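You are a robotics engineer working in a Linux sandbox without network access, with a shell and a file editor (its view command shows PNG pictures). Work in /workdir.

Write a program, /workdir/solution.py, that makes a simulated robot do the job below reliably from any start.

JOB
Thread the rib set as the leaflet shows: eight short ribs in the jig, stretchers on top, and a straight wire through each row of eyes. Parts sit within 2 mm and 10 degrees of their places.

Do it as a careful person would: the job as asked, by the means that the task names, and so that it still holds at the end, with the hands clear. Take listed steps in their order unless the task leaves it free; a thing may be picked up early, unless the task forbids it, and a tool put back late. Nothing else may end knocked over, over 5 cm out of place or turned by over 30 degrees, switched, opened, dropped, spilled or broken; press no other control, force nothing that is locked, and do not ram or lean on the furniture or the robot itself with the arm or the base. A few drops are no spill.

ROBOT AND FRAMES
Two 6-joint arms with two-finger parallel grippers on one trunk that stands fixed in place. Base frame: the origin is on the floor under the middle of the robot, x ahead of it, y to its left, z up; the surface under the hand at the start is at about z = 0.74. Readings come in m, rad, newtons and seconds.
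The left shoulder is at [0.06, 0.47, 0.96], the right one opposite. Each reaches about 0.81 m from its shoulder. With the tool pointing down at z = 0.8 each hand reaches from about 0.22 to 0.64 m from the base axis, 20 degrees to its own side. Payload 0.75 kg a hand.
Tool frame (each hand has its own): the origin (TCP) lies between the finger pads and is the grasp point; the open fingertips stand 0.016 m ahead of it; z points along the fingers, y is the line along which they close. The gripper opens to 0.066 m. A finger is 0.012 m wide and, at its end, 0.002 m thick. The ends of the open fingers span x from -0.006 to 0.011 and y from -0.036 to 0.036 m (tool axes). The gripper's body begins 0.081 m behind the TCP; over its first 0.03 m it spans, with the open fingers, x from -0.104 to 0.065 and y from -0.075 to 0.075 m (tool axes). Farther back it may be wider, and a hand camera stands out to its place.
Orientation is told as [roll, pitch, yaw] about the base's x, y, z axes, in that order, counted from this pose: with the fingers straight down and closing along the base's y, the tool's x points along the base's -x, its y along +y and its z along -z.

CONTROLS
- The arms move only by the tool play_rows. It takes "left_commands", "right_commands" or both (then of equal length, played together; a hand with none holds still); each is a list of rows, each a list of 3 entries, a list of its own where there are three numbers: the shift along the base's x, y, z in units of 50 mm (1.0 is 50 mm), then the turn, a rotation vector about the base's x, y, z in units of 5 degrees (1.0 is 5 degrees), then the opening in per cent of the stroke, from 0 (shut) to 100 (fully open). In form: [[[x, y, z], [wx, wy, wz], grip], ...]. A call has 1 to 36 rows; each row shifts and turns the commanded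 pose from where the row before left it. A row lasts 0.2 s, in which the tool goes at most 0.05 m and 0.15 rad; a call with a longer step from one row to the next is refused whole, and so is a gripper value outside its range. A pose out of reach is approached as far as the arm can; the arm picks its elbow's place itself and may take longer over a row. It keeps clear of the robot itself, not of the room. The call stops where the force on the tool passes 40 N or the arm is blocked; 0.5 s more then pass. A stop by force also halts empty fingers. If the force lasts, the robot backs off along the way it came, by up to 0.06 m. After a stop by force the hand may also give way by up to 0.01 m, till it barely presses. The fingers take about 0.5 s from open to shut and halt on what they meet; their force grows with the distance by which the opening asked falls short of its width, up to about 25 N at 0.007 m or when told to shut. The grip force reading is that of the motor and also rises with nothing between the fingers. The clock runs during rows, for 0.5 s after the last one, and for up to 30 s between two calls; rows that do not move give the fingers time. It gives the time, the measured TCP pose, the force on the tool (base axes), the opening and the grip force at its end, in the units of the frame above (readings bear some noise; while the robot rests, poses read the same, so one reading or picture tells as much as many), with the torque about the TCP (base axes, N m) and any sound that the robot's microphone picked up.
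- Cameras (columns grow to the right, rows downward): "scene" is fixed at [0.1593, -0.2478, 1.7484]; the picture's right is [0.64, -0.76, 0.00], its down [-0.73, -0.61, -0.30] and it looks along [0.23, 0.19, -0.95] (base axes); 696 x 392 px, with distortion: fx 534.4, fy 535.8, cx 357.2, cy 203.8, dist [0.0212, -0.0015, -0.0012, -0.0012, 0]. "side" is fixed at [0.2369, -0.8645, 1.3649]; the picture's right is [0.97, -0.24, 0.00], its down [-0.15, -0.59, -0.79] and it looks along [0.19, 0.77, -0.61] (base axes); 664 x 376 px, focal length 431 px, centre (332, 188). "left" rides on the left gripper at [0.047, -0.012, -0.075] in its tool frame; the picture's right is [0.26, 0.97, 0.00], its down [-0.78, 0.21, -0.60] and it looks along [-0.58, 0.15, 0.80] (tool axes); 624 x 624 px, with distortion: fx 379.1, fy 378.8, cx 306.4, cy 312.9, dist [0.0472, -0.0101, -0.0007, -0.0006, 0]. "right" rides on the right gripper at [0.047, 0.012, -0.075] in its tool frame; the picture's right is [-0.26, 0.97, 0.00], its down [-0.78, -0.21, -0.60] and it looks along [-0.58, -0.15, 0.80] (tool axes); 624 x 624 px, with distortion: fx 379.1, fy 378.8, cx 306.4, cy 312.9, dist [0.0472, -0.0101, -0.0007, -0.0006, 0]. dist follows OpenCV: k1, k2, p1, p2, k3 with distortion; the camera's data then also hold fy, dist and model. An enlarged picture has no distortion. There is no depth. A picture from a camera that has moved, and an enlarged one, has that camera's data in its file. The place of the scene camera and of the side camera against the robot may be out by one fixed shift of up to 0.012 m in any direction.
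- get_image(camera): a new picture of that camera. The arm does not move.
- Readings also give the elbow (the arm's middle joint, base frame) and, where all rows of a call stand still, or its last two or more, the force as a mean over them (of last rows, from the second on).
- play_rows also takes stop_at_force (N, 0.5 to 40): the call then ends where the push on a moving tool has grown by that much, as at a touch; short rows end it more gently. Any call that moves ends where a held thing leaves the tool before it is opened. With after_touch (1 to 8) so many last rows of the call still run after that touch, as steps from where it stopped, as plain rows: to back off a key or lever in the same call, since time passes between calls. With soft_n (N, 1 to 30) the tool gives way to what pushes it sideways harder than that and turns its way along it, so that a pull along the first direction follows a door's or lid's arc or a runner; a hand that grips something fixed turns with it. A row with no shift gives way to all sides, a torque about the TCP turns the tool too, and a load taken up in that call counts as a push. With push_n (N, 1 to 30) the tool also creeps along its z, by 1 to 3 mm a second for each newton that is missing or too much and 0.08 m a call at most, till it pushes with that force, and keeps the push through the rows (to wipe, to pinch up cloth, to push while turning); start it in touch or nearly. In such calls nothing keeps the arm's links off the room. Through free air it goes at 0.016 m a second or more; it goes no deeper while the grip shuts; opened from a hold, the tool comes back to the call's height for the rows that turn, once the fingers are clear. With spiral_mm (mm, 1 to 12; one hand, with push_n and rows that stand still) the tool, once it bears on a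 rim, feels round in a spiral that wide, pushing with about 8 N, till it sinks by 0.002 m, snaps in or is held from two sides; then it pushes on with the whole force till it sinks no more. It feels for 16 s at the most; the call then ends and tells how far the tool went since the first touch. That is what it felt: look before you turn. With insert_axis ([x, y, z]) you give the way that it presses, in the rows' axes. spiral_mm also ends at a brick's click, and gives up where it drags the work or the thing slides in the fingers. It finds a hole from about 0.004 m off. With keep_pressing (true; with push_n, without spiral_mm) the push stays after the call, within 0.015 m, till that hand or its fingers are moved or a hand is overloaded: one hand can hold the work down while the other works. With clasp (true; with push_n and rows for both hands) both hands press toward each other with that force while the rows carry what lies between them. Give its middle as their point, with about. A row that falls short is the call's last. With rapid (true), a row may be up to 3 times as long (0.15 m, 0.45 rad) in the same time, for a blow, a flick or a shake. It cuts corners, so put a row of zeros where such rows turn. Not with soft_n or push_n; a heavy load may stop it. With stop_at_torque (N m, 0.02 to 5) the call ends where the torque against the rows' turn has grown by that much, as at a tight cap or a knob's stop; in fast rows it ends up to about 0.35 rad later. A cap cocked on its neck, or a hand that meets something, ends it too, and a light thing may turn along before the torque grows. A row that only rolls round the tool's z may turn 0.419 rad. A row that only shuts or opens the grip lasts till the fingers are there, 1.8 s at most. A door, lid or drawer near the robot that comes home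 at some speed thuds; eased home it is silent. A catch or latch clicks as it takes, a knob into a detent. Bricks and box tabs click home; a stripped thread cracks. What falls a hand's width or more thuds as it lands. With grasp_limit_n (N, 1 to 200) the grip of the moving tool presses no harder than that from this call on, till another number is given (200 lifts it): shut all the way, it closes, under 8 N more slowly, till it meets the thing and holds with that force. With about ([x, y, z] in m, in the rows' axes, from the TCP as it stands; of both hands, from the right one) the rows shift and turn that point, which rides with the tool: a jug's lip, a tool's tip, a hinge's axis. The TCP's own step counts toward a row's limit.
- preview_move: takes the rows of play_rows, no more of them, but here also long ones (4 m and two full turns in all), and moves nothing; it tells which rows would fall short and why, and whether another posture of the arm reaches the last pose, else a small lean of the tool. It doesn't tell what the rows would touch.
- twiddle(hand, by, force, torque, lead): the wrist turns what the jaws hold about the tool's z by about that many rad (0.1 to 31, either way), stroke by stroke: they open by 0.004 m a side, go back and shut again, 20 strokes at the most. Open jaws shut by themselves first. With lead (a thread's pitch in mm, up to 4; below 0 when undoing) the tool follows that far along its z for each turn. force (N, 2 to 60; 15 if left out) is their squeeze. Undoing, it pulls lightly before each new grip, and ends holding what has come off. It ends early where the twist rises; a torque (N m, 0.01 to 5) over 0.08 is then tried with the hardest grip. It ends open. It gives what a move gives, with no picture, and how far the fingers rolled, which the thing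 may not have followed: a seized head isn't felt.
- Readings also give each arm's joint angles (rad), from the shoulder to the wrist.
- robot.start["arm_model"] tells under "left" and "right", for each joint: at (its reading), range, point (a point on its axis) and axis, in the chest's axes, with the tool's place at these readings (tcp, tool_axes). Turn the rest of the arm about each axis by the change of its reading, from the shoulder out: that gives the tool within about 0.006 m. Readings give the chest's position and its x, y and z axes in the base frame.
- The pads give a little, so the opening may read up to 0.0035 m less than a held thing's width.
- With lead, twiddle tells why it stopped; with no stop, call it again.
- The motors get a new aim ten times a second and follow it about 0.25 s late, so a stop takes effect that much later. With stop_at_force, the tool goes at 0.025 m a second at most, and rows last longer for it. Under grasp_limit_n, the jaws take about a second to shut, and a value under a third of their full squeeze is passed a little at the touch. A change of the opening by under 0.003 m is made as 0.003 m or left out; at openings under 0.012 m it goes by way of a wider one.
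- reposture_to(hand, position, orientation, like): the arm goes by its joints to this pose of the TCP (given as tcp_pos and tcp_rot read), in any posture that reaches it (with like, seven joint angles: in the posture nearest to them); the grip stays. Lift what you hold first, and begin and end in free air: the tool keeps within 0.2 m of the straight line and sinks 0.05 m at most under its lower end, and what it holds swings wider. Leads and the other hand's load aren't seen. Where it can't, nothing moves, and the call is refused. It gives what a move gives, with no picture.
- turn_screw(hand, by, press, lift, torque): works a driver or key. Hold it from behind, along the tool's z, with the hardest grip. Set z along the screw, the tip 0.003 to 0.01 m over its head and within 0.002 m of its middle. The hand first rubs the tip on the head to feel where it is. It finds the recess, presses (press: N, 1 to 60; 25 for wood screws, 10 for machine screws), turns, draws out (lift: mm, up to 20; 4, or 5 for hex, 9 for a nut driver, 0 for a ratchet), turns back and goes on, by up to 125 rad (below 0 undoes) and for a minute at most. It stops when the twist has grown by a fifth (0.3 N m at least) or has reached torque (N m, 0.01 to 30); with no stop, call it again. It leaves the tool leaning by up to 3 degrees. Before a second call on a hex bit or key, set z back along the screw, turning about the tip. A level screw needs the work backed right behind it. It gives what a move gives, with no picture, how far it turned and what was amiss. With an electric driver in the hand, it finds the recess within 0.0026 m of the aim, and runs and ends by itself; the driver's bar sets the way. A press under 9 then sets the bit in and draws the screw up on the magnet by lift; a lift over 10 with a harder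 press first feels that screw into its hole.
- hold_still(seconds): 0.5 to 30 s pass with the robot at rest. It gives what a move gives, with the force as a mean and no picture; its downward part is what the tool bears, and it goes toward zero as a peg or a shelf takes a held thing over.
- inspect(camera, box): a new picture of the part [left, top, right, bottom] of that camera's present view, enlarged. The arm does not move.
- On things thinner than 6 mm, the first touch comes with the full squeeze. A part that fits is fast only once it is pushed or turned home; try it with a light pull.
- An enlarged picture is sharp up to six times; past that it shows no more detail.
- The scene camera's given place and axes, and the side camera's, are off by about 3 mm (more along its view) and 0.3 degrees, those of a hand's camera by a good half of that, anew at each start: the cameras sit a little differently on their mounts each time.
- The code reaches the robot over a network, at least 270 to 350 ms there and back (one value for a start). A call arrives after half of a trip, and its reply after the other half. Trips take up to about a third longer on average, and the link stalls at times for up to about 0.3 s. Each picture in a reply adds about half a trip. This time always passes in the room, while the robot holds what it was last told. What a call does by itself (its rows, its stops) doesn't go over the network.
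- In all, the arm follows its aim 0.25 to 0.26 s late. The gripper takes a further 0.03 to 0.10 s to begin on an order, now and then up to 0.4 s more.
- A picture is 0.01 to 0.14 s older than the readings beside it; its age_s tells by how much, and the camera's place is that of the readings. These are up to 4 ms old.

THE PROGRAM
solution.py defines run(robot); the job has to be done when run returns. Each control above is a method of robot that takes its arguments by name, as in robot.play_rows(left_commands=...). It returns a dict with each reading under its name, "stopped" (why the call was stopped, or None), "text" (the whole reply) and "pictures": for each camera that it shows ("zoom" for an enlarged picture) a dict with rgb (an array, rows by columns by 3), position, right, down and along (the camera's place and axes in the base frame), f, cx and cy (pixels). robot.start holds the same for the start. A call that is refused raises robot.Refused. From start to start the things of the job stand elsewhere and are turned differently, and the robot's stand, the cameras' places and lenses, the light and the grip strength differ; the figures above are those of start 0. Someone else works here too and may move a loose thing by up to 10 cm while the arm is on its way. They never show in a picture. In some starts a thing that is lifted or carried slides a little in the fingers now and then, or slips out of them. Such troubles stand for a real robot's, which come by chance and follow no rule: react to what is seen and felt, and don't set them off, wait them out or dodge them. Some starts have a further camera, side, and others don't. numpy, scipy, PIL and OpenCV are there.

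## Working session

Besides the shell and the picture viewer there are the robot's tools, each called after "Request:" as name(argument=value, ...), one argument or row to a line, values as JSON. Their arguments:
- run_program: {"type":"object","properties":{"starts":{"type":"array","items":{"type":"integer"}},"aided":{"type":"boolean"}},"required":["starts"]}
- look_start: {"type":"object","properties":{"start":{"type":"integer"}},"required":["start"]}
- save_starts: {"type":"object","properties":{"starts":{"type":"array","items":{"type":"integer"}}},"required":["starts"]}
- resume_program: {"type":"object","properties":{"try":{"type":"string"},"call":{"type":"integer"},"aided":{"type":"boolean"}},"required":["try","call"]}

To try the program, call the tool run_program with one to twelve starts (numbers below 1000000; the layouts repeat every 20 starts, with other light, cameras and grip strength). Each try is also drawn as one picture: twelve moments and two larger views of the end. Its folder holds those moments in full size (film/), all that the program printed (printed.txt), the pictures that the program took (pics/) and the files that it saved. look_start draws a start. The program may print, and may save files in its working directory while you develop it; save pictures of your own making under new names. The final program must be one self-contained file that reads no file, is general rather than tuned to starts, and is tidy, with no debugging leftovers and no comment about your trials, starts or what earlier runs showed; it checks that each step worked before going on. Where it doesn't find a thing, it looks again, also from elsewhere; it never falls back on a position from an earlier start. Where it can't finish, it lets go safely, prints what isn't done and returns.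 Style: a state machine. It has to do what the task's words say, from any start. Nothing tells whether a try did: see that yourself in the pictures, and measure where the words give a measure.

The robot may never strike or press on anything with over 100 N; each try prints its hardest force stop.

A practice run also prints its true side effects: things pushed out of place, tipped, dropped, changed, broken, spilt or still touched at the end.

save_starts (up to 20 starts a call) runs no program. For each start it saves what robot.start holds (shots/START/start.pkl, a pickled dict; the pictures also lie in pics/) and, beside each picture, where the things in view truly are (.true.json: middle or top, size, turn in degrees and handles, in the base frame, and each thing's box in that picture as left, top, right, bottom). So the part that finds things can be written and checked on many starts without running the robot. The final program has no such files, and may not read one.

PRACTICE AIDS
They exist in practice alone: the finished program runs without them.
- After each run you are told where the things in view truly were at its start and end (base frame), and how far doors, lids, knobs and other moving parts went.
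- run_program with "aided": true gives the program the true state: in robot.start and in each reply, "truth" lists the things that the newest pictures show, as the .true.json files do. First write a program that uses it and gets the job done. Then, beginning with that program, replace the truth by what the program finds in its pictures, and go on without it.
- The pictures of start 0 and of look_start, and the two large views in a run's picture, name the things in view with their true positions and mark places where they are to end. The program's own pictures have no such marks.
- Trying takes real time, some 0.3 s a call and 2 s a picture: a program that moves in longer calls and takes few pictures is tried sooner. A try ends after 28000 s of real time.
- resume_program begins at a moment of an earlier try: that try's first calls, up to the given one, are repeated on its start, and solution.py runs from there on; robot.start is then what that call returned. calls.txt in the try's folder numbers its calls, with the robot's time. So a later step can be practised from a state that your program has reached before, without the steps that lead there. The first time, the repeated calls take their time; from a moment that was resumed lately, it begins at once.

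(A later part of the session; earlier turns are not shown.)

```bash
cd /workdir; cat src/p5_bench.py src/p4_parts.py; cat tmp/exp9_head.py tmp/exp9.py
```

```text
# -------------------------------------------------------------------------------------------------------- the bench

class Bench:
    """The two arms and the things on the table, with the ways to move, look and grasp that the job needs."""

    def __init__(self, robot):
        self.robot, self.atlas = robot, Atlas()
        self.setbacks, self.chance = 0, np.random.default_rng(0)
        self.left, self.right = self.arms = Arm(robot, "left"), Arm(robot, "right")
        self.left.mate, self.right.mate = self.right, self.left
        self.jig = Thing("jig", jig_shape(), "metal", (160, 105), COMB_MASK)
        self.rack = Thing("rib holder", rack_shape(), "wood", (150, 102.5))
        self.wire_rack = Thing("wire holder", wire_rack_shape(), "wood", (115, 37.5))

    def free_arms(self):
        return [arm for arm in self.arms if not arm.load]

    def whim(self, *shape):
        """Noise that grows with the setbacks in a row, so that a step is not tried in the same way again."""
        return min(self.setbacks, 3) * self.chance.uniform(-1, 1, shape)

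    def park(self, *arms):
        for arm in arms:
            spot = shift(290, 470 * arm.side, 960) @ DOWN
            if arm.miss(spot)[0] > 30:
                arm.travel(spot)

    def visit(self, arm, thing, relative, opening=None):
        """Sends the other arm aside and this one to a pose that is given in a thing's frame."""
        self.make_sure(arm, thing, relative)
        self.park(arm.mate)
        arm.travel(self.atlas.goal(thing, arm, relative), opening)

    def ease(self, arm, thing, *poses):
        """How comfortably an arm holds these poses in a thing's frame; below zero it can't."""
        clearance = min(apply(relative, GRIPPER_BODY)[:, 2].min() for relative in poses) - 25
        return min(arm.room(*[thing.rest @ relative for relative in poses]), clearance / 100, 0.4)

    def ease_of_taking(self, arm, part, grip):
        above = self.ease(arm, part.thing, part.place @ grip @ shift(z=-55))
        return min(self.ease(arm, part.thing, part.place @ grip), above + 0.1)

    # ----------------------------------------------------------------------------------------------------- looking

    def vantage(self, arms, thing, spots, targets):
        """An arm and an easy pose with its camera at one of the spots, the earlier the better, to see the targets."""
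        options, spots = [], self.whim(len(spots), 3) * (10, 10, 4) + spots
        ranks = np.arange(len(spots)) + 4 * self.whim(len(spots))
        for arm, (rank, spot), attitude in itertools.product(arms, zip(ranks, spots), ATTITUDES):
            relative = shift(*spot) @ attitude @ shift(*-arm.mount[:3, 3])
            ease = self.ease(arm, thing, relative)
            if ease > 0.03 and (not arm.load or arm.headroom(thing.rest @ relative) > 0):
                way = np.abs(arm.solve(thing.rest @ relative) - arm.joints).max()
                options.append((min(ease, 0.25) - 0.01 * rank - 0.03 * way, arm, relative))
        if not options:
            raise Trouble(f"no hand can look at that part of the {thing.name}")
        return max(options, key=lambda option: option[0] + 2 * option[1].sees(option[2], targets).mean())[1:]

    def look_from(self, arm, thing, relative):
        arm.travel(self.atlas.goal(thing, arm, relative), None if arm.load else STROKE)
        return arm.view()

    def guesses(self, thing):
        """Yields once for the thing's last known place, then for each place that a search of the table suggests."""
        if thing.rest is not None:
            yield
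        self.park(*self.arms)
        fixed = [name for name in self.robot.start["pictures"] if name not in ("left", "right")]
        views = [View(self.robot.get_image(camera=name)["pictures"][name]) for name in fixed]
        arms = sorted(self.free_arms(), key=lambda arm: arm.side, reverse=thing is self.rack)
        for (x, y, z), arm in itertools.product(((330, 150, 1030), (430, 330, 1030)), arms):
            self.park(arm.mate)
            arm.travel(shift(x, y * arm.side, z) @ DOWN, STROKE)
            views.append(arm.view())
            if thing.place_by(ColourMap(views)):
                yield

    def slant(self, thing, arms, sides, along=0):
        """A slanting view of all that lies in a thing, from one of these sides, and the thing's pose to the camera."""
        length, width = thing.half_size
        targets = list(itertools.product(np.linspace(-0.8, 0.8, 5) * length, np.linspace(-0.8, 0.8, 5) * width, [20]))
        spots = [(along + x, side * (width + 75), 225) for x in (0, -60) for side in sides]
        arm, relative = self.vantage(arms, thing, spots, targets)
        self.park(arm.mate)
        view = self.look_from(arm, thing, relative)
        return view, self.locate(thing, view)

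    def overview(self, thing, arms):
        """A slanting view of a thing, wherever that stands now."""
        for _, along in zip(self.guesses(thing), (0, 40, -40, 70, -70)):
            with contextlib.suppress(Trouble):
                return self.slant(thing, arms, (1, -1), along)
        raise Trouble(f"the {thing.name} is not to be found")

    def overviews(self, thing, arms):
        """Slanting views from both sides, if they can be had: together they tell a raised part from a shifted one."""
        sights = [self.overview(thing, arms)]
        with contextlib.suppress(Trouble):
            sights.append(self.slant(thing, self.free_arms(), [-np.sign(inverse(sights[0][1])[1, 3])]))
        return sights

    def make_sure(self, arm, thing, relative):
        """Lets an arm look at a thing from afar, if it knows too little to go to this pose."""
        if self.atlas.doubt(thing, arm, arm.solve(thing.rest @ relative)) > Atlas.SURE:
            self.overview(thing, [arm])

    def locate(self, thing, view):
        frame = self.atlas.sight(thing, view)
        if frame is None:
            raise Trouble(f"the {thing.name} is not where it was")
        return frame

    def expected(self, thing, view):
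        return inverse(view.place) @ self.atlas.expect(thing, view.arm, view.joints)[0]

    def ribs_in(self, thing, seats, arms):
        """The rib at each of these seats, or None."""
        sights = self.overviews(thing, arms)
        return [Rib.find(thing, seat, sights) for seat in seats]

    # ---------------------------------------------------------------------------------------------------- grasping

    def aim_at(self, part, sights, doubt=Part.KNOWN):
        if not part.fit(sights, doubt):
            raise Trouble(f"the {part.name} is not where it was")

    def take(self, arm, part, grip):
        self.visit(arm, part.thing, part.place @ grip @ shift(z=-55), STROKE)
        view = arm.view()
        self.aim_at(part, [(view, self.locate(part.thing, view))])
        self.close_on(arm, part, grip)
        part.thing.disturb(1)

    def close_on(self, arm, part, grip):
        arm.grip(15)
        goal = self.atlas.goal(part.thing, arm, part.place @ grip)
        arm.move(goal @ shift(z=-14), goal, pace=14)
        arm.settle(goal, 2, 0.012)
        view = arm.view()
        self.atlas.sight(part.thing, view)
        part.fit([(view, self.expected(part.thing, view))])
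        arm.settle(self.atlas.goal(part.thing, arm, part.place @ grip), 1.5, part.most_skew)
        arm.squeeze = part.squeeze
        arm.grip(0)
        if arm.width < part.least_width:
            raise Trouble(f"the fingers missed the {part.name}")
        arm.load = part
        part.pinch(inverse(self.atlas.hand(part.thing, arm)) @ part.place)

    def inspect_load(self, arm):
        """Checks how the held part has sunk or turned between the pads, and gives that view with the part masked."""
        part, view, camera, hold = arm.load, arm.view(), inverse(arm.mount), shift(arm.load.hold())
        combs = [(COMB_MASK, inverse(self.atlas.hand(self.jig, arm)))]
        fit = Fit(part.shape, [(view, camera)], part.in_tool, carry(hold, part.play), combs, part.marks)
        if fit.count > 10 and fit.share < 0.4:
            raise Trouble(f"the {part.name} does not show between the fingers")
        change = to_twist(inverse(part.in_tool @ hold) @ fit.pose @ hold) * (0, 0, 1, 0, 1, 1)
        change[4] -= np.clip(change[4], -0.025, 0.025)      # what the view can't tell from its own error
        part.in_tool = part.in_tool @ hold @ from_twist(change) @ inverse(hold)
        view.hidden.append((part.mask, camera @ fit.pose))
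        return view

    def holding(self, arm, place):
        """The reading at which the arm holds its load at this place in the jig's frame."""
        return self.atlas.goal(self.jig, arm, place @ inverse(arm.load.in_tool))

    def put_back(self, arm):
        """Lays the load down gently where it was taken from."""
        part = arm.load
        above, down = (shift(z=z) @ part.place @ inverse(part.in_tool) for z in (30, 0))
        self.park(arm.mate)
        if self.atlas.sight(part.thing, self.look_from(arm, part.thing, above)) is None:
            with contextlib.suppress(Trouble):
                self.overview(part.thing, [arm])
            self.atlas.sight(part.thing, self.look_from(arm, part.thing, above))
        self.lower(arm, part.thing, down)
        arm.let_go()

    def lower(self, arm, thing, relative):
        """Lines the hand up over a pose in a thing's frame, and brings it down slowly."""
        above = self.atlas.goal(thing, arm, shift(z=13) @ relative)
        arm.move(above, pace=8)
        arm.settle(above)
        arm.move(self.atlas.goal(thing, arm, shift(z=-0.3) @ relative), pace=3, free=False)
        thing.disturb(0.3)


# -------------------------------------------------------------------------------------------------------- the parts

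class Part:
    """A rib or a wire.  It lies at `place` in the frame of `thing`, or a hand holds it at `in_tool`."""

    KNOWN = spread((1, 0.5, 0.5), (0.06, 0.003, 0.003))      # the doubt of a place that has been seen before

    def __init__(self, thing, place):
        self.thing, self.place, self.in_tool, self.mishaps = thing, place, None, 0

    @classmethod
    def grip(cls, x, lean):
        """The tool's pose on a part, with the camera toward the part's -x and the wrist leaning that way."""
        return shift(x) @ turn("y", -lean) @ DOWN @ shift(-PAD_MIDDLE, 0, cls.depth - FINGER_END)

    def ends(self):
        return apply(self.in_tool, [(-self.half_length, 0, 0), (self.half_length, 0, 0)])

    def hold(self):
        """Where along the part the pads hold it."""
        return apply(inverse(self.in_tool), (PAD_MIDDLE, 0, FINGER_END - self.depth))[0]

    def pinch(self, in_tool):
        """Takes the part, which lay at this pose between the open fingers, to where closing them brings it."""
        self.in_tool = in_tool
        along, at = in_tool[:3, 0] * (1, 0, 1), apply(in_tool, (self.hold(), 0, 0)) * (1, 0, 1)
        along /= np.linalg.norm(along)
        self.in_tool = pose(np.c_[along, (0, 1, 0), np.cross(along, (0, 1, 0))], at - self.hold() * along)

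    def fit(self, sights, doubt=KNOWN):
        """Corrects the part's axis from views paired with its thing's pose, and tells whether they show the part."""
        fit = Fit(self.shape, sights, self.place, doubt, [(self.thing.bare, np.eye(4))], self.marks)
        change, seen = inverse(self.place) @ fit.pose, fit.count > 15 and fit.share > 0.4
        if seen:
            self.place = self.place @ from_twist(np.r_[change[:3, 3], np.cross((1, 0, 0), change[:3, 0])])
        return seen

    def fit_along(self, sights):
        """Corrects the place along the part, and tells whether the views show enough for that."""
        offsets = [self.offset(view, frame @ self.place, [(self.thing.cover, frame)]) for view, frame in sights]
        offsets = [offset for offset in offsets if offset is not None]
        if offsets and abs(np.mean(offsets)) > self.coarseness:
            self.place = self.place @ shift(np.mean(offsets))
        return bool(offsets)


class Rib(Part):
    name, shape, mask, marks, offset = "rib", RIB, RIB_MASK, Edges, staticmethod(joint_gap)
    half_length, depth, least_width, squeeze, most_skew = -RIB_TIP, 6.0, 0.6, FULL_SQUEEZE, 0.012
    coarseness, play = 1.8, spread((1, 0.3, 2), (0.04, 0.02, 0.01))     # along it in a picture, and between the pads

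    @classmethod
    def laying_grip(cls, lean):
        """Takes rod and stretcher together, which keeps the rib upright and its near end in the camera's view."""
        return cls.grip(-70 + 0.25 * lean, lean)

    @classmethod
    def find(cls, thing, seat, sights):
        """The rib that slanting views show at or near a seat, either way round, or None."""
        for way in (0, 180):
            rib = cls(thing, seat @ turn("z", way))
            if not rib.fit(sights, spread((1, 1.2, 2), (0.06, 0.015, 0.008))):
                continue
            (dark, wide), (far_dark, far_wide) = rib.bands(sights)
            if min(dark, far_dark) > 0.15 and wide > far_wide:      # the stretcher makes the near half the wider
                rib.fit_along(sights)
                return rib
        return None

    def bands(self, sights):
        """The darkness and width of the near and the far half, as a mean over the views that show both."""
        bands = [[dark_band(view, frame @ self.place, half * np.arange(10, 108, 3), [(self.thing.cover, frame)])
                  for half in (-1, 1)] for view, frame in sights]
        return np.mean([both for both in bands if np.isfinite(both).all()] or [np.zeros((2, 2))], axis=0)

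    def seated(self, slot, within=(3.5, 1.6, 2.0)):
        stations = np.array([(-100, 0, 0), (120, 0, 0)])
        misses = apply(inverse(jig_seat(slot)) @ self.place, stations) - stations
        return bool(np.all(np.abs(misses) < within))


class Wire(Part):
    """A wire goes in with its -x end ahead."""

    name, shape, mask, marks = "wire", None, WIRE_MASK, Ridges
    half_length, depth, least_width, squeeze = WIRE_END, 4.0, -1.0, 3
    most_skew = 0.005   # pads that stand askew twist the wire in its holder, where it can wedge
    coarseness, play = 0.0, spread((1, 0.15, 0.2), (0.002, 0.04, 0.001))
    HOLD = 18.0         # behind the middle, so that the wire's weight is over the comb when the fingers let go
    FED = WIRE_END + HOLD - 11      # the tip's depth in the comb when the fingers have come up to it
    PULLING_SQUEEZE = 10            # firmer than for feeding, in which the wire has to pivot between the pads
    ENTRY = [(7, 2, 3), (9, 10, -3), (13, 5, -0.7)]     # depth, dip and sway, which work the tip to the groove's floor

    @staticmethod
    def offset(view, place, others):
        for way in sorted((1, -1), key=lambda way: np.linalg.norm(apply(place, (way * WIRE_END, 0, 0)))):
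            past = wire_end(view, place, way, others)
            if past is not None:
                return way * past
        return None

    @classmethod
    def find(cls, thing, seat, sights):
        """The wire that the views show at or near a seat, or None."""
        wire = cls(thing, seat)
        found = wire.fit(sights, spread((1, 1.5, 0.8), (0.01, 0.004, 0.012))) and wire.fit_along(sights)
        return wire if found else None

    @staticmethod
    def pusher(lean, side, depth=11.0):
        """The pose at which the outer face of a shut finger stands upright against the wire's +x end."""
        face = FINGER_THICKNESS + depth * np.tan(np.radians(FINGER_SLOPE))
        return (shift(WIRE_END) @ turn("x", lean) @ turn("y", FINGER_SLOPE) @ turn("z", 90 * side) @ DOWN
                @ shift(-PAD_MIDDLE, -face * side, depth - FINGER_END))


def jig_seat(slot):
    return shift(0, JIG_SLOTS[slot], JIG_SEAT)


def wire_seat(row):
    x, top = COMBS[row]
    return shift(x, 0, top - GROOVE_DEPTH + WIRE_RADIUS) @ turn("z", -90)


def feeding(row, hold, roll, depth, rise, dip=0.0, aside=0.0):
    """The pose of a wire that is held at `hold`, with its tip `depth` into a comb and the hold `rise` over the groove.

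    The tip lies on the groove's floor, or is turned `dip` under it about the pads, between which the wire can pivot.
    """
    length = WIRE_END + hold
    return (wire_seat(row) @ shift(length + COMB_END - depth, aside, rise) @ pose(spin(1, -rise / length))
            @ turn("x", roll) @ pose(spin(1, -dip / length)) @ shift(-hold))

def _tr(tag):
    r=_H.calls[-1][2]
    _print(tag,'F',r.get('right_contact_force'),*['%s %s y%.0f t%.0f z%s;'%(x['name'][0],np.round(np.array(x['centre'])*1e3).astype(int),x['yaw'],x.get('tilt',0),np.round(np.array(x['foot_top_z'])*1e3-740).astype(int)) for x in r.get('truth') or [] if 'wire' in x['name'] and x['centre'][1]<-.2])
def _setup(robot):
    j=Job(robot); a=j.right; a.grip(15); a.move(a.tool@shift(z=-40),pace=14); a.travel(shift(330,-280,1000)@DOWN,STROKE)
    pics={n:robot.get_image(camera=n)['pictures'][n] for n in ('scene','right')}; robot.start=dict(robot.start,pictures=pics)
    a.calibrate(a.view(pics['right'])); c=ColourMap([View(pics['scene']),a.view(pics['right'])]); j.wire_rack.place_by(c); j.jig.place_by(c)
    return j,a,j.wire_rack
def _wires(j):
    t=j.wire_rack; sights=j.overviews(t,[j.right]); out=[]
    for y in WIRE_SLOTS:
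        w=Wire.find(t,shift(0,y,WIRE_SEAT),sights)
        if w:
            off=apply(w.place,[(-70,0,0),(70,0,0)])-[(-70,y,WIRE_SEAT),(70,y,WIRE_SEAT)]; _print('wire',y,off.ravel()); out.append((w,off[:,1]))
    return out

def _tr(tag):
    r=_H.calls[-1][2]
    _print(tag,'F',r.get('right_contact_force'),*['%s %s y%.0f t%.0f z%s;'%(x['name'][0],np.round(np.array(x['centre'])*1e3).astype(int),x['yaw'],x.get('tilt',0),np.round(np.array(x['foot_top_z'])*1e3-740).astype(int)) for x in r.get('truth') or [] if 'wire' in x['name'] and x['centre'][1]<-.2])
def _setup(robot):
    j=Job(robot); a=j.right; a.grip(15); a.move(a.tool@shift(z=-40),pace=14); a.travel(shift(330,-280,1000)@DOWN,STROKE)
    pics={n:robot.get_image(camera=n)['pictures'][n] for n in ('scene','right')}; robot.start=dict(robot.start,pictures=pics)
    a.calibrate(a.view(pics['right'])); c=ColourMap([View(pics['scene']),a.view(pics['right'])]); j.wire_rack.place_by(c); j.jig.place_by(c)
    return j,a,j.wire_rack
def _wires(j):
    t=j.wire_rack; sights=j.overviews(t,[j.right]); out=[]
    for y in WIRE_SLOTS:
        w=Wire.find(t,shift(0,y,WIRE_SEAT),sights)
        if w:
            off=apply(w.place,[(-70,0,0),(70,0,0)])-[(-70,y,WIRE_SEAT),(70,y,WIRE_SEAT)]; _print('wire',y,off.ravel()); out.append((w,off[:,1]))
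    return out
def _main(robot):
    j,a,t=_setup(robot); w,off=max(_wires(j),key=lambda o:np.abs(o[1]).max()); way=2*np.abs(off).argmax()-1
    poses=[w.place@shift(way*102)@turn('x',lean)@turn('z',yaw)@DOWN@shift(-PAD_MIDDLE,0,-FINGER_END) for lean in (0,-10,10) for yaw in (90,-90)]
    p=max(poses,key=lambda p:j.ease(a,t,p)); j.visit(a,t,shift(z=30)@p,STROKE); j.locate(t,a.view()); a.grip(0)
    g=lambda z:j.atlas.goal(t,a,shift(z=z)@p)
    a.move(g(5),pace=8); a.settle(g(5)); _tr('above')
    for z in (0,-2,-4,-6,-3,0,5,25):
        a.move(g(z),pace=3,free=False); _tr('z %d miss %.1f'%(z,(a.tool-g(z))[2,3]))
    _wires(j)
```

```bash
cd /workdir; cat src/p3_arm.py; sed -n 1,202p src/p1_shapes.py | grep -n -i -A25 "wire" | sed -n 1,90p
```

```text
# ----------------------------------------------------------------------------------------------------------- arms

DOWN = pose(np.diag([-1.0, 1, -1]))         # the tool at roll, pitch and yaw zero
UPPER_ARM, FOREARM, HAND = np.array([59.55, 0, 300]), 300.0, 199.75
JOINT_LOW, JOINT_HIGH = np.array([-2.9, -1.7, 0.5, -2.9, 0.2, -2.95]), np.array([2.9, 1.19, 2.9, 2.9, 2.1, 2.95])
STROKE, FULL_SQUEEZE = 66.0, 200
FINGERTIPS = [(0, y, FINGER_END) for y in (-36, 36)]
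GRIPPER_BODY = [(x, y, -81) for x in (-104, 65) for y in (-75, 75)]
ATTITUDES = [turn("z", yaw) @ turn("x", roll) @ turn("y", lean) @ DOWN
             for yaw in range(0, 360, 30) for roll in (-20, 0, 20) for lean in (0, 15, 30, 45)]
PLATFORM_EDGE, PLATFORM_TOP = 186.0, 833.0  # the robot's own, between the shoulders


def line(start, goal):
    step = rotvec(start[:3, :3].T @ goal[:3, :3])
    return [pose(start[:3, :3] @ Rotation.from_rotvec(step * s).as_matrix(), (1 - s) * start[:3, 3] + s * goal[:3, 3])
            for s in np.linspace(0, 1, 9)]


class Trouble(Exception):
    """A step did not go as planned."""


class Servo:
    """A Kalman filter for how far the joints rest from their aims: sag, an unknown start and friction."""

    START, FRICTION, LOADED = slice(5, 11), slice(11, 17), 17
    LEAST_STEP = np.array([0.7, 1.2, 1.6, 1.3, 1.8, 1.6]) / 1000    # for which a joint is worth moving

    def __init__(self):
        self.state = np.r_[15, 7, 12, 5, 7, np.zeros(6), 4.5, 13, 7, 2.2, 2.3, 4.7, 9] / 1000
        self.cov = np.diag(np.r_[[0.005] * 5, np.zeros(6), 0.3 * self.state[11:]] ** 2)

    def terms(self, joints, ways, tool, jacobian):
        """The joints' distance from their aims per unit of the state, after they have moved in these ways."""
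        terms = np.zeros((6, len(self.state)))
        reach = np.array([np.cos(joints[0]), np.sin(joints[0]), 0]) @ tool[:3, 2]
        terms[1, 0] = np.sin(joints[1] + 0.196)
        terms[1, 1] = terms[2, 2] = np.sin(joints[1] + joints[2])
        terms[2, 3], terms[3:5, 4] = reach, -jacobian[2, 3:5] / HAND
        terms[:, self.FRICTION] = -np.diag(ways)
        terms[1, self.LOADED] = -ways[1] * (terms[1, :2] @ (0.88, 0.41) - 1)
        terms[:, self.START] = np.linalg.solve(jacobian, block_diag(np.eye(3), tool[:3, :3]))
        return terms

    def restart(self, tool, jacobian, doubt):
        slack = block_diag(np.eye(3), tool[:3, :3].T) @ jacobian * self.state[self.FRICTION] * doubt
        self.state[self.START], self.cov[self.START], self.cov[:, self.START] = 0, 0, 0
        self.cov[self.START, self.START] = slack @ slack.T + spread(1.5 * doubt, 0.003 * doubt)

    def learn(self, terms, lag, moved):
        self.cov[self.START, self.START] += spread(0, 0.001)
        for row, value, noise in zip(terms[moved], lag[moved], 2.5 * self.LEAST_STEP[moved]):
            miss, gain = value - row @ self.state, self.cov @ row
            variance = max(row @ gain + noise ** 2, miss ** 2 / 9)
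            self.state += gain * miss / variance
            self.cov -= np.outer(gain, gain) / variance


class Arm:
    """One arm with its camera.  Its poses are those of its own readings."""

    def __init__(self, robot, name):
        self.robot, self.name, self.side = robot, name, 1 if name == "left" else -1
        self.shoulder = np.array([60.0, 470 * self.side, 960])
        axes = [[0.256 * self.side, -0.776, -0.577], [0.967, 0.206 * self.side, 0.152 * self.side], [0, -0.597, 0.802]]
        self.mount = pose(Rotation.from_matrix(axes).as_matrix(), (47.2, -12.5 * self.side, -74.9))
        self.servo, self.load, self.mate, self.squeeze, self.calibrated = Servo(), None, None, FULL_SQUEEZE, False
        self.read(robot.start)
        self.opening = self.width
        self.rebase(1)

    def read(self, reply):
        rot = Rotation.from_euler("xyz", reply[self.name + "_tcp_rot"]).as_matrix()
        self.tool = pose(rot, 1000 * np.array(reply[self.name + "_tcp_pos"])) @ DOWN
        self.joints = self.solve(self.tool)
        self.width = 1000 * reply[self.name + "_gripper_width"]

    def chain(self, q):
        """The tool's pose and its Jacobian at these joint angles."""
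        rot, at, axes, points = np.eye(3), self.shoulder, [], []
        for axis, angle, link in zip((2, 1, 1, 2, 1, 2), q, (0, UPPER_ARM, (0, 0, FOREARM), 0, 0, (0, 0, HAND))):
            axes.append(rot[:, axis])
            points.append(at)
            rot = rot @ spin(axis, angle)
            at = at + rot @ (np.zeros(3) + link)
        return pose(rot, at), np.r_[np.cross(axes, at - np.array(points)).T, np.array(axes).T]

    def solve(self, tool):
        """The joint angles for a pose, with the elbow up; out of reach, the elbow's angle falls below its limit."""
        wrist = tool[:3, 3] - HAND * tool[:3, 2] - self.shoulder
        upper, crank = np.linalg.norm(UPPER_ARM), np.arctan2(UPPER_ARM[0], UPPER_ARM[2])
        cosine = (wrist @ wrist - upper ** 2 - FOREARM ** 2) / (2 * upper * FOREARM)
        bend = np.arccos(np.clip(cosine, -1, 1)) - max(cosine - 1, 0)
        waist = np.arctan2(wrist[1], wrist[0])
        lift = np.arctan2(np.hypot(*wrist[:2]), wrist[2]) - crank
        lift -= np.arctan2(FOREARM * np.sin(bend), upper + FOREARM * np.cos(bend))
        rest = (spin(2, waist) @ spin(1, lift + bend + crank)).T @ tool[:3, :3]
        return np.array([waist, lift, bend + crank, np.arctan2(rest[1, 2], rest[0, 2]),
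                         np.arccos(np.clip(rest[2, 2], -1, 1)), np.arctan2(rest[2, 1], -rest[2, 0])])

    def room(self, *tools):
        """How far the joints stay from their limits at these poses, in rad."""
        joints = np.array([self.solve(tool) for tool in tools])
        return np.minimum(joints - JOINT_LOW, (JOINT_HIGH - joints) * (1, 3, 1, 1, 1, 1)).min()

    def terms(self, joints, ways):
        return self.servo.terms(joints, ways, *self.chain(joints))

    def aim_for(self, joints, ways):
        return self.chain(joints - self.terms(joints, ways) @ self.servo.state)[0]

    def rebase(self, doubt):
        """Starts afresh from the reading, where the commanded pose is not known."""
        self.ways = np.zeros(6)
        self.servo.restart(*self.chain(self.joints), doubt)
        self.aim = self.aim_for(self.joints, self.ways)

    def headroom(self, tool):
        """How far the hand and its load pass above the things on the table and above the robot's platform."""
        points = apply(tool, FINGERTIPS + GRIPPER_BODY + (list(self.load.ends()) if self.load else []))
        return (points[:, 2] - np.where(points[:, 0] < PLATFORM_EDGE + 30, PLATFORM_TOP + 25, TABLE + 55)).min()

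    def arc(self, goal):
        """Poses along a line in joint space, raised where too low; by way of an upright hand if that has more room."""
        start, end, arcs = self.joints, self.solve(goal), []
        upright = [np.array([q[0], 0.15, 1.6, 0, 1.39, np.clip(q[3] + q[5], -2.8, 2.8)]) for q in (start, end)]
        for stops in ([start, end], [start, *upright, end]):
            tools = [self.chain(q)[0] for a, b in zip(stops, stops[1:]) for q in np.linspace(a, b, 25)]
            lifts = np.maximum([-self.headroom(tool) for tool in tools], 0)
            lifts = gaussian_filter1d(maximum_filter1d(lifts, 7), 1.5, mode="nearest")
            arcs.append([shift(z=lift) @ tool for lift, tool in zip(lifts, tools)])
            if self.room(*arcs[-1]) > -0.05:
                break
        return max(arcs, key=lambda arc: self.room(*arc))

    def timed(self, tools, pace):
        """Joint angles, row by row, along these poses, with a gentle start and end."""
        path = np.array([self.solve(tool) for tool in tools])
        if np.abs(np.diff(path, axis=0)).max() > 1 or path[:, 2].min() < 0.35:
            raise Trouble(f"the {self.name} arm has no way to its goal")
        steps = [to_twist(inverse(a) @ b).reshape(2, 3) for a, b in zip(tools, tools[1:])]
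        along = np.r_[0, np.cumsum((np.linalg.norm(steps, axis=2) / (pace, 0.11)).max(1) + 1e-6)]
        ramp = min(3.0, np.sqrt(along[-1]) + 1)
        speed = np.minimum(1, (np.arange(int(np.ceil(along[-1] + ramp))) + 0.5) / ramp)
        parts = np.r_[0, np.cumsum(speed * speed[::-1])]
        return np.array([np.interp(parts * along[-1] / parts[-1], along, angles) for angles in path.T]).T

    def rows_along(self, tools, pace):
        """Command rows along the poses, each aim led ahead of its joint by what sag and friction will take."""
        rows, path = [], self.timed(tools, pace)
        steps = np.diff(path, axis=0)
        trend = steps * (np.abs(steps).sum() / np.maximum(np.abs(steps).sum(1, keepdims=True), 1e-9))
        for joints, self.ways in zip(path[1:], np.sign(trend) * (np.abs(trend) > Servo.LEAST_STEP)):
            aim = self.aim_for(joints, self.ways)
            move, twist = aim[:3, 3] - self.aim[:3, 3], rotvec(aim[:3, :3] @ self.aim[:3, :3].T)
            count = int(max(np.linalg.norm(move) / 49, np.linalg.norm(twist) / 0.148)) + 1
            move, degrees = np.round(move / count, 1), np.round(np.degrees(twist) / count, 2)   # the rows' resolution
            rows += [[(move / 50).tolist(), (degrees / 5).tolist(), self.percent()]] * count
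            self.aim = pose(Rotation.from_rotvec(np.radians(count * degrees)).as_matrix() @ self.aim[:3, :3],
                            self.aim[:3, 3] + count * move)
        return rows

    def percent(self):
        return float(np.clip(100 * self.opening / STROKE, 0, 100))

    def play(self, rows):
        for first in range(0, len(rows), 36):
            commands = {self.name + "_commands": rows[first:first + 36]}
            reply = self.robot.play_rows(grasp_limit_n=self.squeeze, **commands)
            self.read(reply)
            self.mate.read(reply)
            fault = reply["stopped"] or ("out of reach" if "out of reach" in reply["text"] else "")
            if self.load and (self.width < self.load.least_width or "left the tool" in fault):
                self.load, fault = None, f"the {self.load.name} has slipped out"
            if fault:
                self.rebase(2)
                raise Trouble(f"the {self.name} arm has stopped: {fault}")

    def drive(self, rows, free):
        """Plays the rows.  Only a move in free air teaches the servo model."""
        self.play(rows)
        if free:
            self.servo.learn(self.terms(self.joints, self.ways), self.joints - self.solve(self.aim), self.ways != 0)

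    def move(self, *goals, pace=36.0, free=True):
        """Goes straight through the goals at `pace` mm a row."""
        legs = [line(start, goal) for start, goal in zip((self.tool, *goals), goals)]
        self.drive([row for leg in legs for row in self.rows_along(leg, pace)], free)

    def travel(self, goal, opening=None):
        """Rises clear of the table's things, sets the opening, crosses to above the goal and comes down on it."""
        arc = self.arc(goal)
        self.timed(arc, 36)
        rows = self.rows_along(line(self.tool, arc[0]), 30) if arc[0][2, 3] > self.tool[2, 3] + 2 else []
        self.opening = self.opening if opening is None else opening
        if arc[-1][2, 3] > goal[2, 3] + 5:
            rows += self.rows_along(arc, 36) + self.rows_along(line(arc[-1], goal), 24)
        else:
            rows += self.rows_along(arc[:-1] + [goal], 36)
        self.drive(rows, True)

    def miss(self, goal):
        error = to_twist(inverse(goal) @ self.tool)
        return np.linalg.norm(error[:3]), np.linalg.norm(error[3:])

    def settle(self, goal, mm=1.3, rad=0.007):
        for _ in range(4):
            if np.all(np.less(self.miss(goal), (mm, rad))):
                break
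            self.move(goal, pace=8)

    def grip(self, opening):
        self.opening = opening
        self.play([[[0, 0, 0], [0, 0, 0], self.percent()]])

    def let_go(self):
        self.load = None
        self.grip(14)
        self.squeeze = FULL_SQUEEZE
        self.move(shift(z=15) @ self.tool, pace=10)

    def set_down(self):
        """Lowers the load to just over the things on the table, and lets go."""
        height = apply(self.tool, self.load.ends())[:, 2].min() - TABLE
        self.move(shift(z=min(35 - height, 0)) @ self.tool, pace=10, free=False)
        self.let_go()

    def view(self, picture=None):
        picture = picture or self.robot.get_image(camera=self.name)["pictures"][self.name]
        camera = inverse(self.mount)
        view = View(picture, self.tool @ self.mount, [(hand_mask(round(self.width * 2) / 2), camera)])
        view.arm, view.joints = self, self.joints
        return view

    def sees(self, tool, points):
        """Which of the points lie well within the camera's view, and between or above the open fingers."""
        points = apply(inverse(tool @ self.mount), points)
        rays = points @ self.mount[:3, :3].T
        aside = self.mount[1, 3] + rays[:, 1] / np.maximum(rays[:, 2], 1e-3) * (FINGER_END - self.mount[2, 3])
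        free = (np.abs(aside) < (0 if self.load else 29)) | (rays[:, 0] > -0.3 * rays[:, 2])
        return free & (np.abs(points[:, :2]).max(1) < 0.74 * points[:, 2])

    def calibrate(self, view):
        """Finds where the camera really sits, from the open fingers in its picture."""
        view.hidden, camera = [], inverse(self.mount)
        fit = Fit(Shape(finger_solids(self.width, FINGER) + knuckle_solids(self.width)), [(view, camera)], np.eye(4),
                  carry(self.mount, spread((1.2, 1.2, 2.5), 0.003)))
        self.calibrated = fit.share > 0.7
        if self.calibrated:
            self.mount = inverse(camera @ fit.pose)
        return self.calibrated


# ------------------------------------------------------------------------------------------------------- the atlas

class Thing:
    """The jig or a holder.  `rough` is its pose by a search of the table, and `rest` its pose by all sightings since.

    `stay` counts the places at which a search has found it.
    """

    def __init__(self, name, shape, tint, half_size, cover=None):
        self.name, self.shape, self.tint, self.half_size = name, shape, tint, half_size
        self.bare = Shape([(corners, stuff) for corners, _, stuff in shape.solids if stuff != MASK])
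        self.cover = cover or self.bare
        self.rough, self.rest, self.stay, self.wander = None, None, 0, 0.0

    def place_by(self, colours):
        """Takes a new rough pose from a colour map, and tells whether that shows one."""
        score, rough = colours.find(self.tint, *self.half_size)
        if score > 0.45:
            self.rough, self.rest, self.stay, self.wander = rough, rough, self.stay + 1, 100.0
        return score > 0.45

    def disturb(self, mm):
        """Allows for its having slid about this far."""
        self.wander += mm ** 2


class Sighting:
    """A thing as an arm sees it in one posture, and how the arm's unknown errors would shift it."""

    FIXED = np.r_[[0.015] * 3, [0.025] * 3, [1.0] * 3, [0.005] * 3, [1.5] * 3, [0.004] * 3]
    SMOOTH = np.r_[0.001, 0.002, 0.002, 0.003, 0.003, 0.003, [0.3] * 3, [0.001] * 3]
    SCALE = np.array([0.7, 0.4, 0.4, 0.7, 0.6, 1.2])
    SLIDE, SEAT, TABLE_HEIGHT = spread((1, 1, 0), (0, 0, 0.004)), spread(0.3, 0.001), spread((0, 0, 3), 0)

    def __init__(self, thing, arm, joints):
        tool, jacobian = arm.chain(joints)
        back = inverse(thing.rough)
        moving = np.c_[adjoint(back @ shift(*tool[:3, 3])) @ jacobian, adjoint(back @ tool)]
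        self.fixed = np.c_[moving, adjoint(back @ shift(*arm.shoulder))] * self.FIXED
        self.smooth, self.posture = moving * self.SMOOTH, joints / self.SCALE
        self.arm, self.thing, self.stay, self.wander = arm, thing, thing.stay, thing.wander

    def standing(self, other):
        """The covariance with another sighting that comes from where the things truly stand."""
        same = other.thing is self.thing and other.stay == self.stay
        return self.TABLE_HEIGHT + same * (self.SEAT + self.SLIDE * min(self.wander, other.wander))

    def shared(self, other):
        """The whole covariance with another sighting."""
        cov = self.standing(other)
        if other.arm is self.arm:
            alike = np.exp(-0.5 * np.sum((self.posture - other.posture) ** 2))
            cov += self.fixed @ other.fixed.T + alike * self.smooth @ other.smooth.T
        return cov


class Atlas:
    """A Gaussian process over all sightings: it tells where a thing stands by an arm's readings, in any posture."""

    SURE = 6.0          # the doubt up to which a hand may go close

    def __init__(self):
        self.sightings, self.cov, self.values = [], np.zeros((0, 0)), np.zeros(0)

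    def links(self, sighting):
        return np.hstack([np.zeros((6, 0))] + [sighting.shared(other) for other in self.sightings])

    def expect(self, thing, arm, joints):
        """The thing's pose by this arm's readings, and its covariance in the thing's own frame."""
        sighting = Sighting(thing, arm, joints)
        links, cov = self.links(sighting), sighting.shared(sighting)
        gain = cho_solve(self.factor, links.T).T if self.sightings else links
        return thing.rough @ from_twist(gain @ self.values), cov - gain @ links.T

    def add(self, thing, arm, joints, place, cov):
        sighting = Sighting(thing, arm, joints)
        links = self.links(sighting)
        self.cov = np.block([[self.cov, links.T], [links, sighting.shared(sighting) + cov]])
        self.values = np.r_[self.values, to_twist(inverse(thing.rough) @ place)]
        self.factor = cho_factor(self.cov)
        self.sightings.append(sighting)
        standing = np.hstack([sighting.standing(other) for other in self.sightings])
        thing.rest = thing.rough @ from_twist(standing @ cho_solve(self.factor, self.values))

    def goal(self, thing, arm, relative):
        """The reading at which the arm's tool truly has this pose in the thing's frame."""
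        joints = arm.solve(thing.rest @ relative)
        for _ in range(2):
            goal = self.expect(thing, arm, joints)[0] @ relative
            joints = arm.solve(goal)
        return goal

    def hand(self, thing, arm):
        """The tool's true pose in the thing's frame."""
        return inverse(self.expect(thing, arm, arm.joints)[0]) @ arm.tool

    def doubt(self, thing, arm, joints):
        """About how many mm the thing may stand from where this arm expects it."""
        return np.sqrt(np.trace(self.expect(thing, arm, joints)[1][:3, :3]))

    def sight(self, thing, view):
        """Fits the thing in a hand's view and learns from that.  Gives the thing's pose to the camera, or None."""
        place, cov = self.expect(thing, view.arm, view.joints)
        frame, near_hand = inverse(view.place) @ place, inverse(place) @ view.arm.chain(view.joints)[0]
        unsure, fits = self.doubt(thing, view.arm, view.joints) > self.SURE, []
        for slide in (0, 4, 8, 12) if unsure else (0, 4):
            doubt = 1.5 * cov + carry(near_hand, spread(0.4, 0.002)) + Sighting.SLIDE * slide ** 2
            fits.append(Fit(thing.shape, [(view, frame)], np.eye(4), doubt, seed=slide))
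            if fits[-1].share > 0.65 + 0.1 * unsure and fits[-1].weakest > 0.45:
                break
        fit = max(fits, key=lambda fit: fit.share)
        moved = np.linalg.norm((fit.pose @ near_hand - near_hand)[:3, 3])
        least = (80, 0.62, 0.37) if unsure else (25, 0.55, 0.3 if moved > 4 else 0)
        if np.any(np.less((fit.count, fit.share, fit.weakest), least)):
            return None
        noise = np.linalg.inv(fit.info + np.linalg.inv(spread(50, 0.2))) + carry(near_hand, spread(0.12, 0.0008))
        step = to_twist(fit.pose)
        if step @ np.linalg.solve(cov + noise, step) > 30:
            thing.disturb(np.hypot(moved, step[5] / 0.004))
        self.add(thing, view.arm, view.joints, place @ fit.pose, noise)
        return frame @ fit.pose
1:"""Threads the rib set: eight ribs into the jig, then a wire through each row of eyes.
2-
3-Lengths are in mm and poses are 4 x 4 matrices.  The hand cameras fit edge models of the jig, the holders and the
4-parts; from these fits the program learns how far each arm's readings lie from the truth, and from its own moves how
5-far each arm trails its command.  The class Job at the end is the state machine.
6-"""
7-import contextlib
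8-import functools
9-import itertools
10-
11-import cv2
12-import numpy as np
13-from scipy.linalg import block_diag, cho_factor, cho_solve, eigh
14-from scipy.ndimage import gaussian_filter1d, maximum_filter1d
15-from scipy.optimize import linear_sum_assignment
16-from scipy.spatial import ConvexHull
17-from scipy.spatial.transform import Rotation
18-
19-
20-# ---------------------------------------------------------------------------------------------------------- poses
21-
22-def pose(rot=None, at=(0, 0, 0)):
23-    out = np.eye(4)
24-    if rot is not None:
25-        out[:3, :3] = rot
26-    out[:3, 3] = at
--
89:WIRE_SLOTS = (18.0, -18.0)
90:JIG_SEAT, RACK_SEAT, WIRE_SEAT = 21.45, 20.7, 17.9
91-COMBS = ((135.0, 26.46), (-115.0, 32.0))        # x and top of the comb for the top eyes and for the stretcher eyes
92-COMB_END, GROOVE_DEPTH = 96.0, 5.75
93-RIB_TIP, RIB_EYE, STRETCHER_EYE, STRETCHER_HEIGHT = -144.8, 135.0, -115.3, 5.45
94:WIRE_END, WIRE_RADIUS = 110.0, 0.6
95-PAD_MIDDLE, FINGER_END = 3.5, 16.7              # along the tool's x and z
96-FINGER_THICKNESS, FINGER_SLOPE = 1.74, 24.1     # at its end, and of its outer face in degrees
97-
98-NOTHING, PLATE, COMB, FINGER, WOOD, ROD, MASK = range(7)     # stuffs; a mask covers edges but has none
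99-
100-
101-class Shape:
102-    """A set of convex solids, each given by its corners and its stuff."""
103-
104-    def __init__(self, solids):
105-        self.solids, self.base, edges = [], solids[0][1], []
106-        for corners, stuff in solids:
107-            corners = np.asarray(corners, float)
108-            planes = ConvexHull(corners).equations
109-            planes = planes[np.unique(np.round(planes, 4) + 0.0, axis=0, return_index=True)[1]]
110-            touching = np.abs(corners @ planes[:, :3].T + planes[:, 3]) < 1e-4
111-            for a, b in itertools.combinations(range(len(planes)), 2):
112-                both = corners[touching[:, a] & touching[:, b]]
113-                if len(both) > 1 and stuff != MASK:
114-                    along = both @ np.cross(planes[a, :3], planes[b, :3])
115-                    edges.append((both[along.argmin()], both[along.argmax()]))
116-            self.solids.append((corners, planes, stuff))
117-        self.edges = np.array(edges)
118-
119-
--
170:def wire_rack_shape():
171-    solids = [(block(-115, 115, -37.5, 37.5, 0, 7.6), WOOD)]
172-    for x in (-70, 70):
173-        solids.append((block(x - 4, x + 4, -28, 28, 7.6, 17.2), WOOD))
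174-        solids += [(block(x - 4, x + 4, a, b, 17.2, 19.7, 1.3, (0, 0, 1.1, 1.1)), WOOD)
175:                   for a, b in teeth(WIRE_SLOTS, 1, 28)]
176:    return Shape(solids + [(block(-WIRE_END, WIRE_END, y - 1, y + 1, 17.2, 18.8), MASK) for y in WIRE_SLOTS])
177-
178-
179-def finger_solids(width, stuff, margin=0.0):
180-    outline = [(x, y, FINGER_END + margin) for x in (-1.42 - margin, 8.52 + margin)
181-               for y in (-margin, FINGER_THICKNESS + margin)]
182-    outline += [(x, y, -28.3) for x in (-17.4 - margin, 17.25 + margin) for y in (4.6 - margin, 21.9 + margin)]
183-    return [([(x, side * (width / 2 + y), z) for x, y, z in outline], stuff) for side in (-1, 1)]
184-
185-
186-def knuckle_solids(width):
187-    outline = ((17, -26), (23.5, -38), (26.5, -48), (26.5, -70), (-28, -70), (-17, -26))
188-    return [([(x, side * (width / 2 + y), z) for x, z in outline for y in ((16 - z) * 0.085, 34)], MASK)
189-            for side in (-1, 1)]
190-
191-
192-@functools.lru_cache(None)
193-def hand_mask(width):
194-    return Shape(finger_solids(width, MASK, 0.7) + knuckle_solids(width))
195-
196-
197-RIB = Shape([(rod(-141, 132.1, 0, 1.5), ROD), (rod(-112.4, -5.85, STRETCHER_HEIGHT, 1.27), ROD),
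198-             (eye(RIB_EYE, 0), MASK), (eye(STRETCHER_EYE, STRETCHER_HEIGHT), MASK),
199-             (rod(RIB_TIP, -141, 0, 1.45), MASK), (block(-5.85, 5.63, -1.64, 1.64, -1.85, 7.63), MASK)])
200-RIB_MASK = Shape(rib_mask(0, 0))
```

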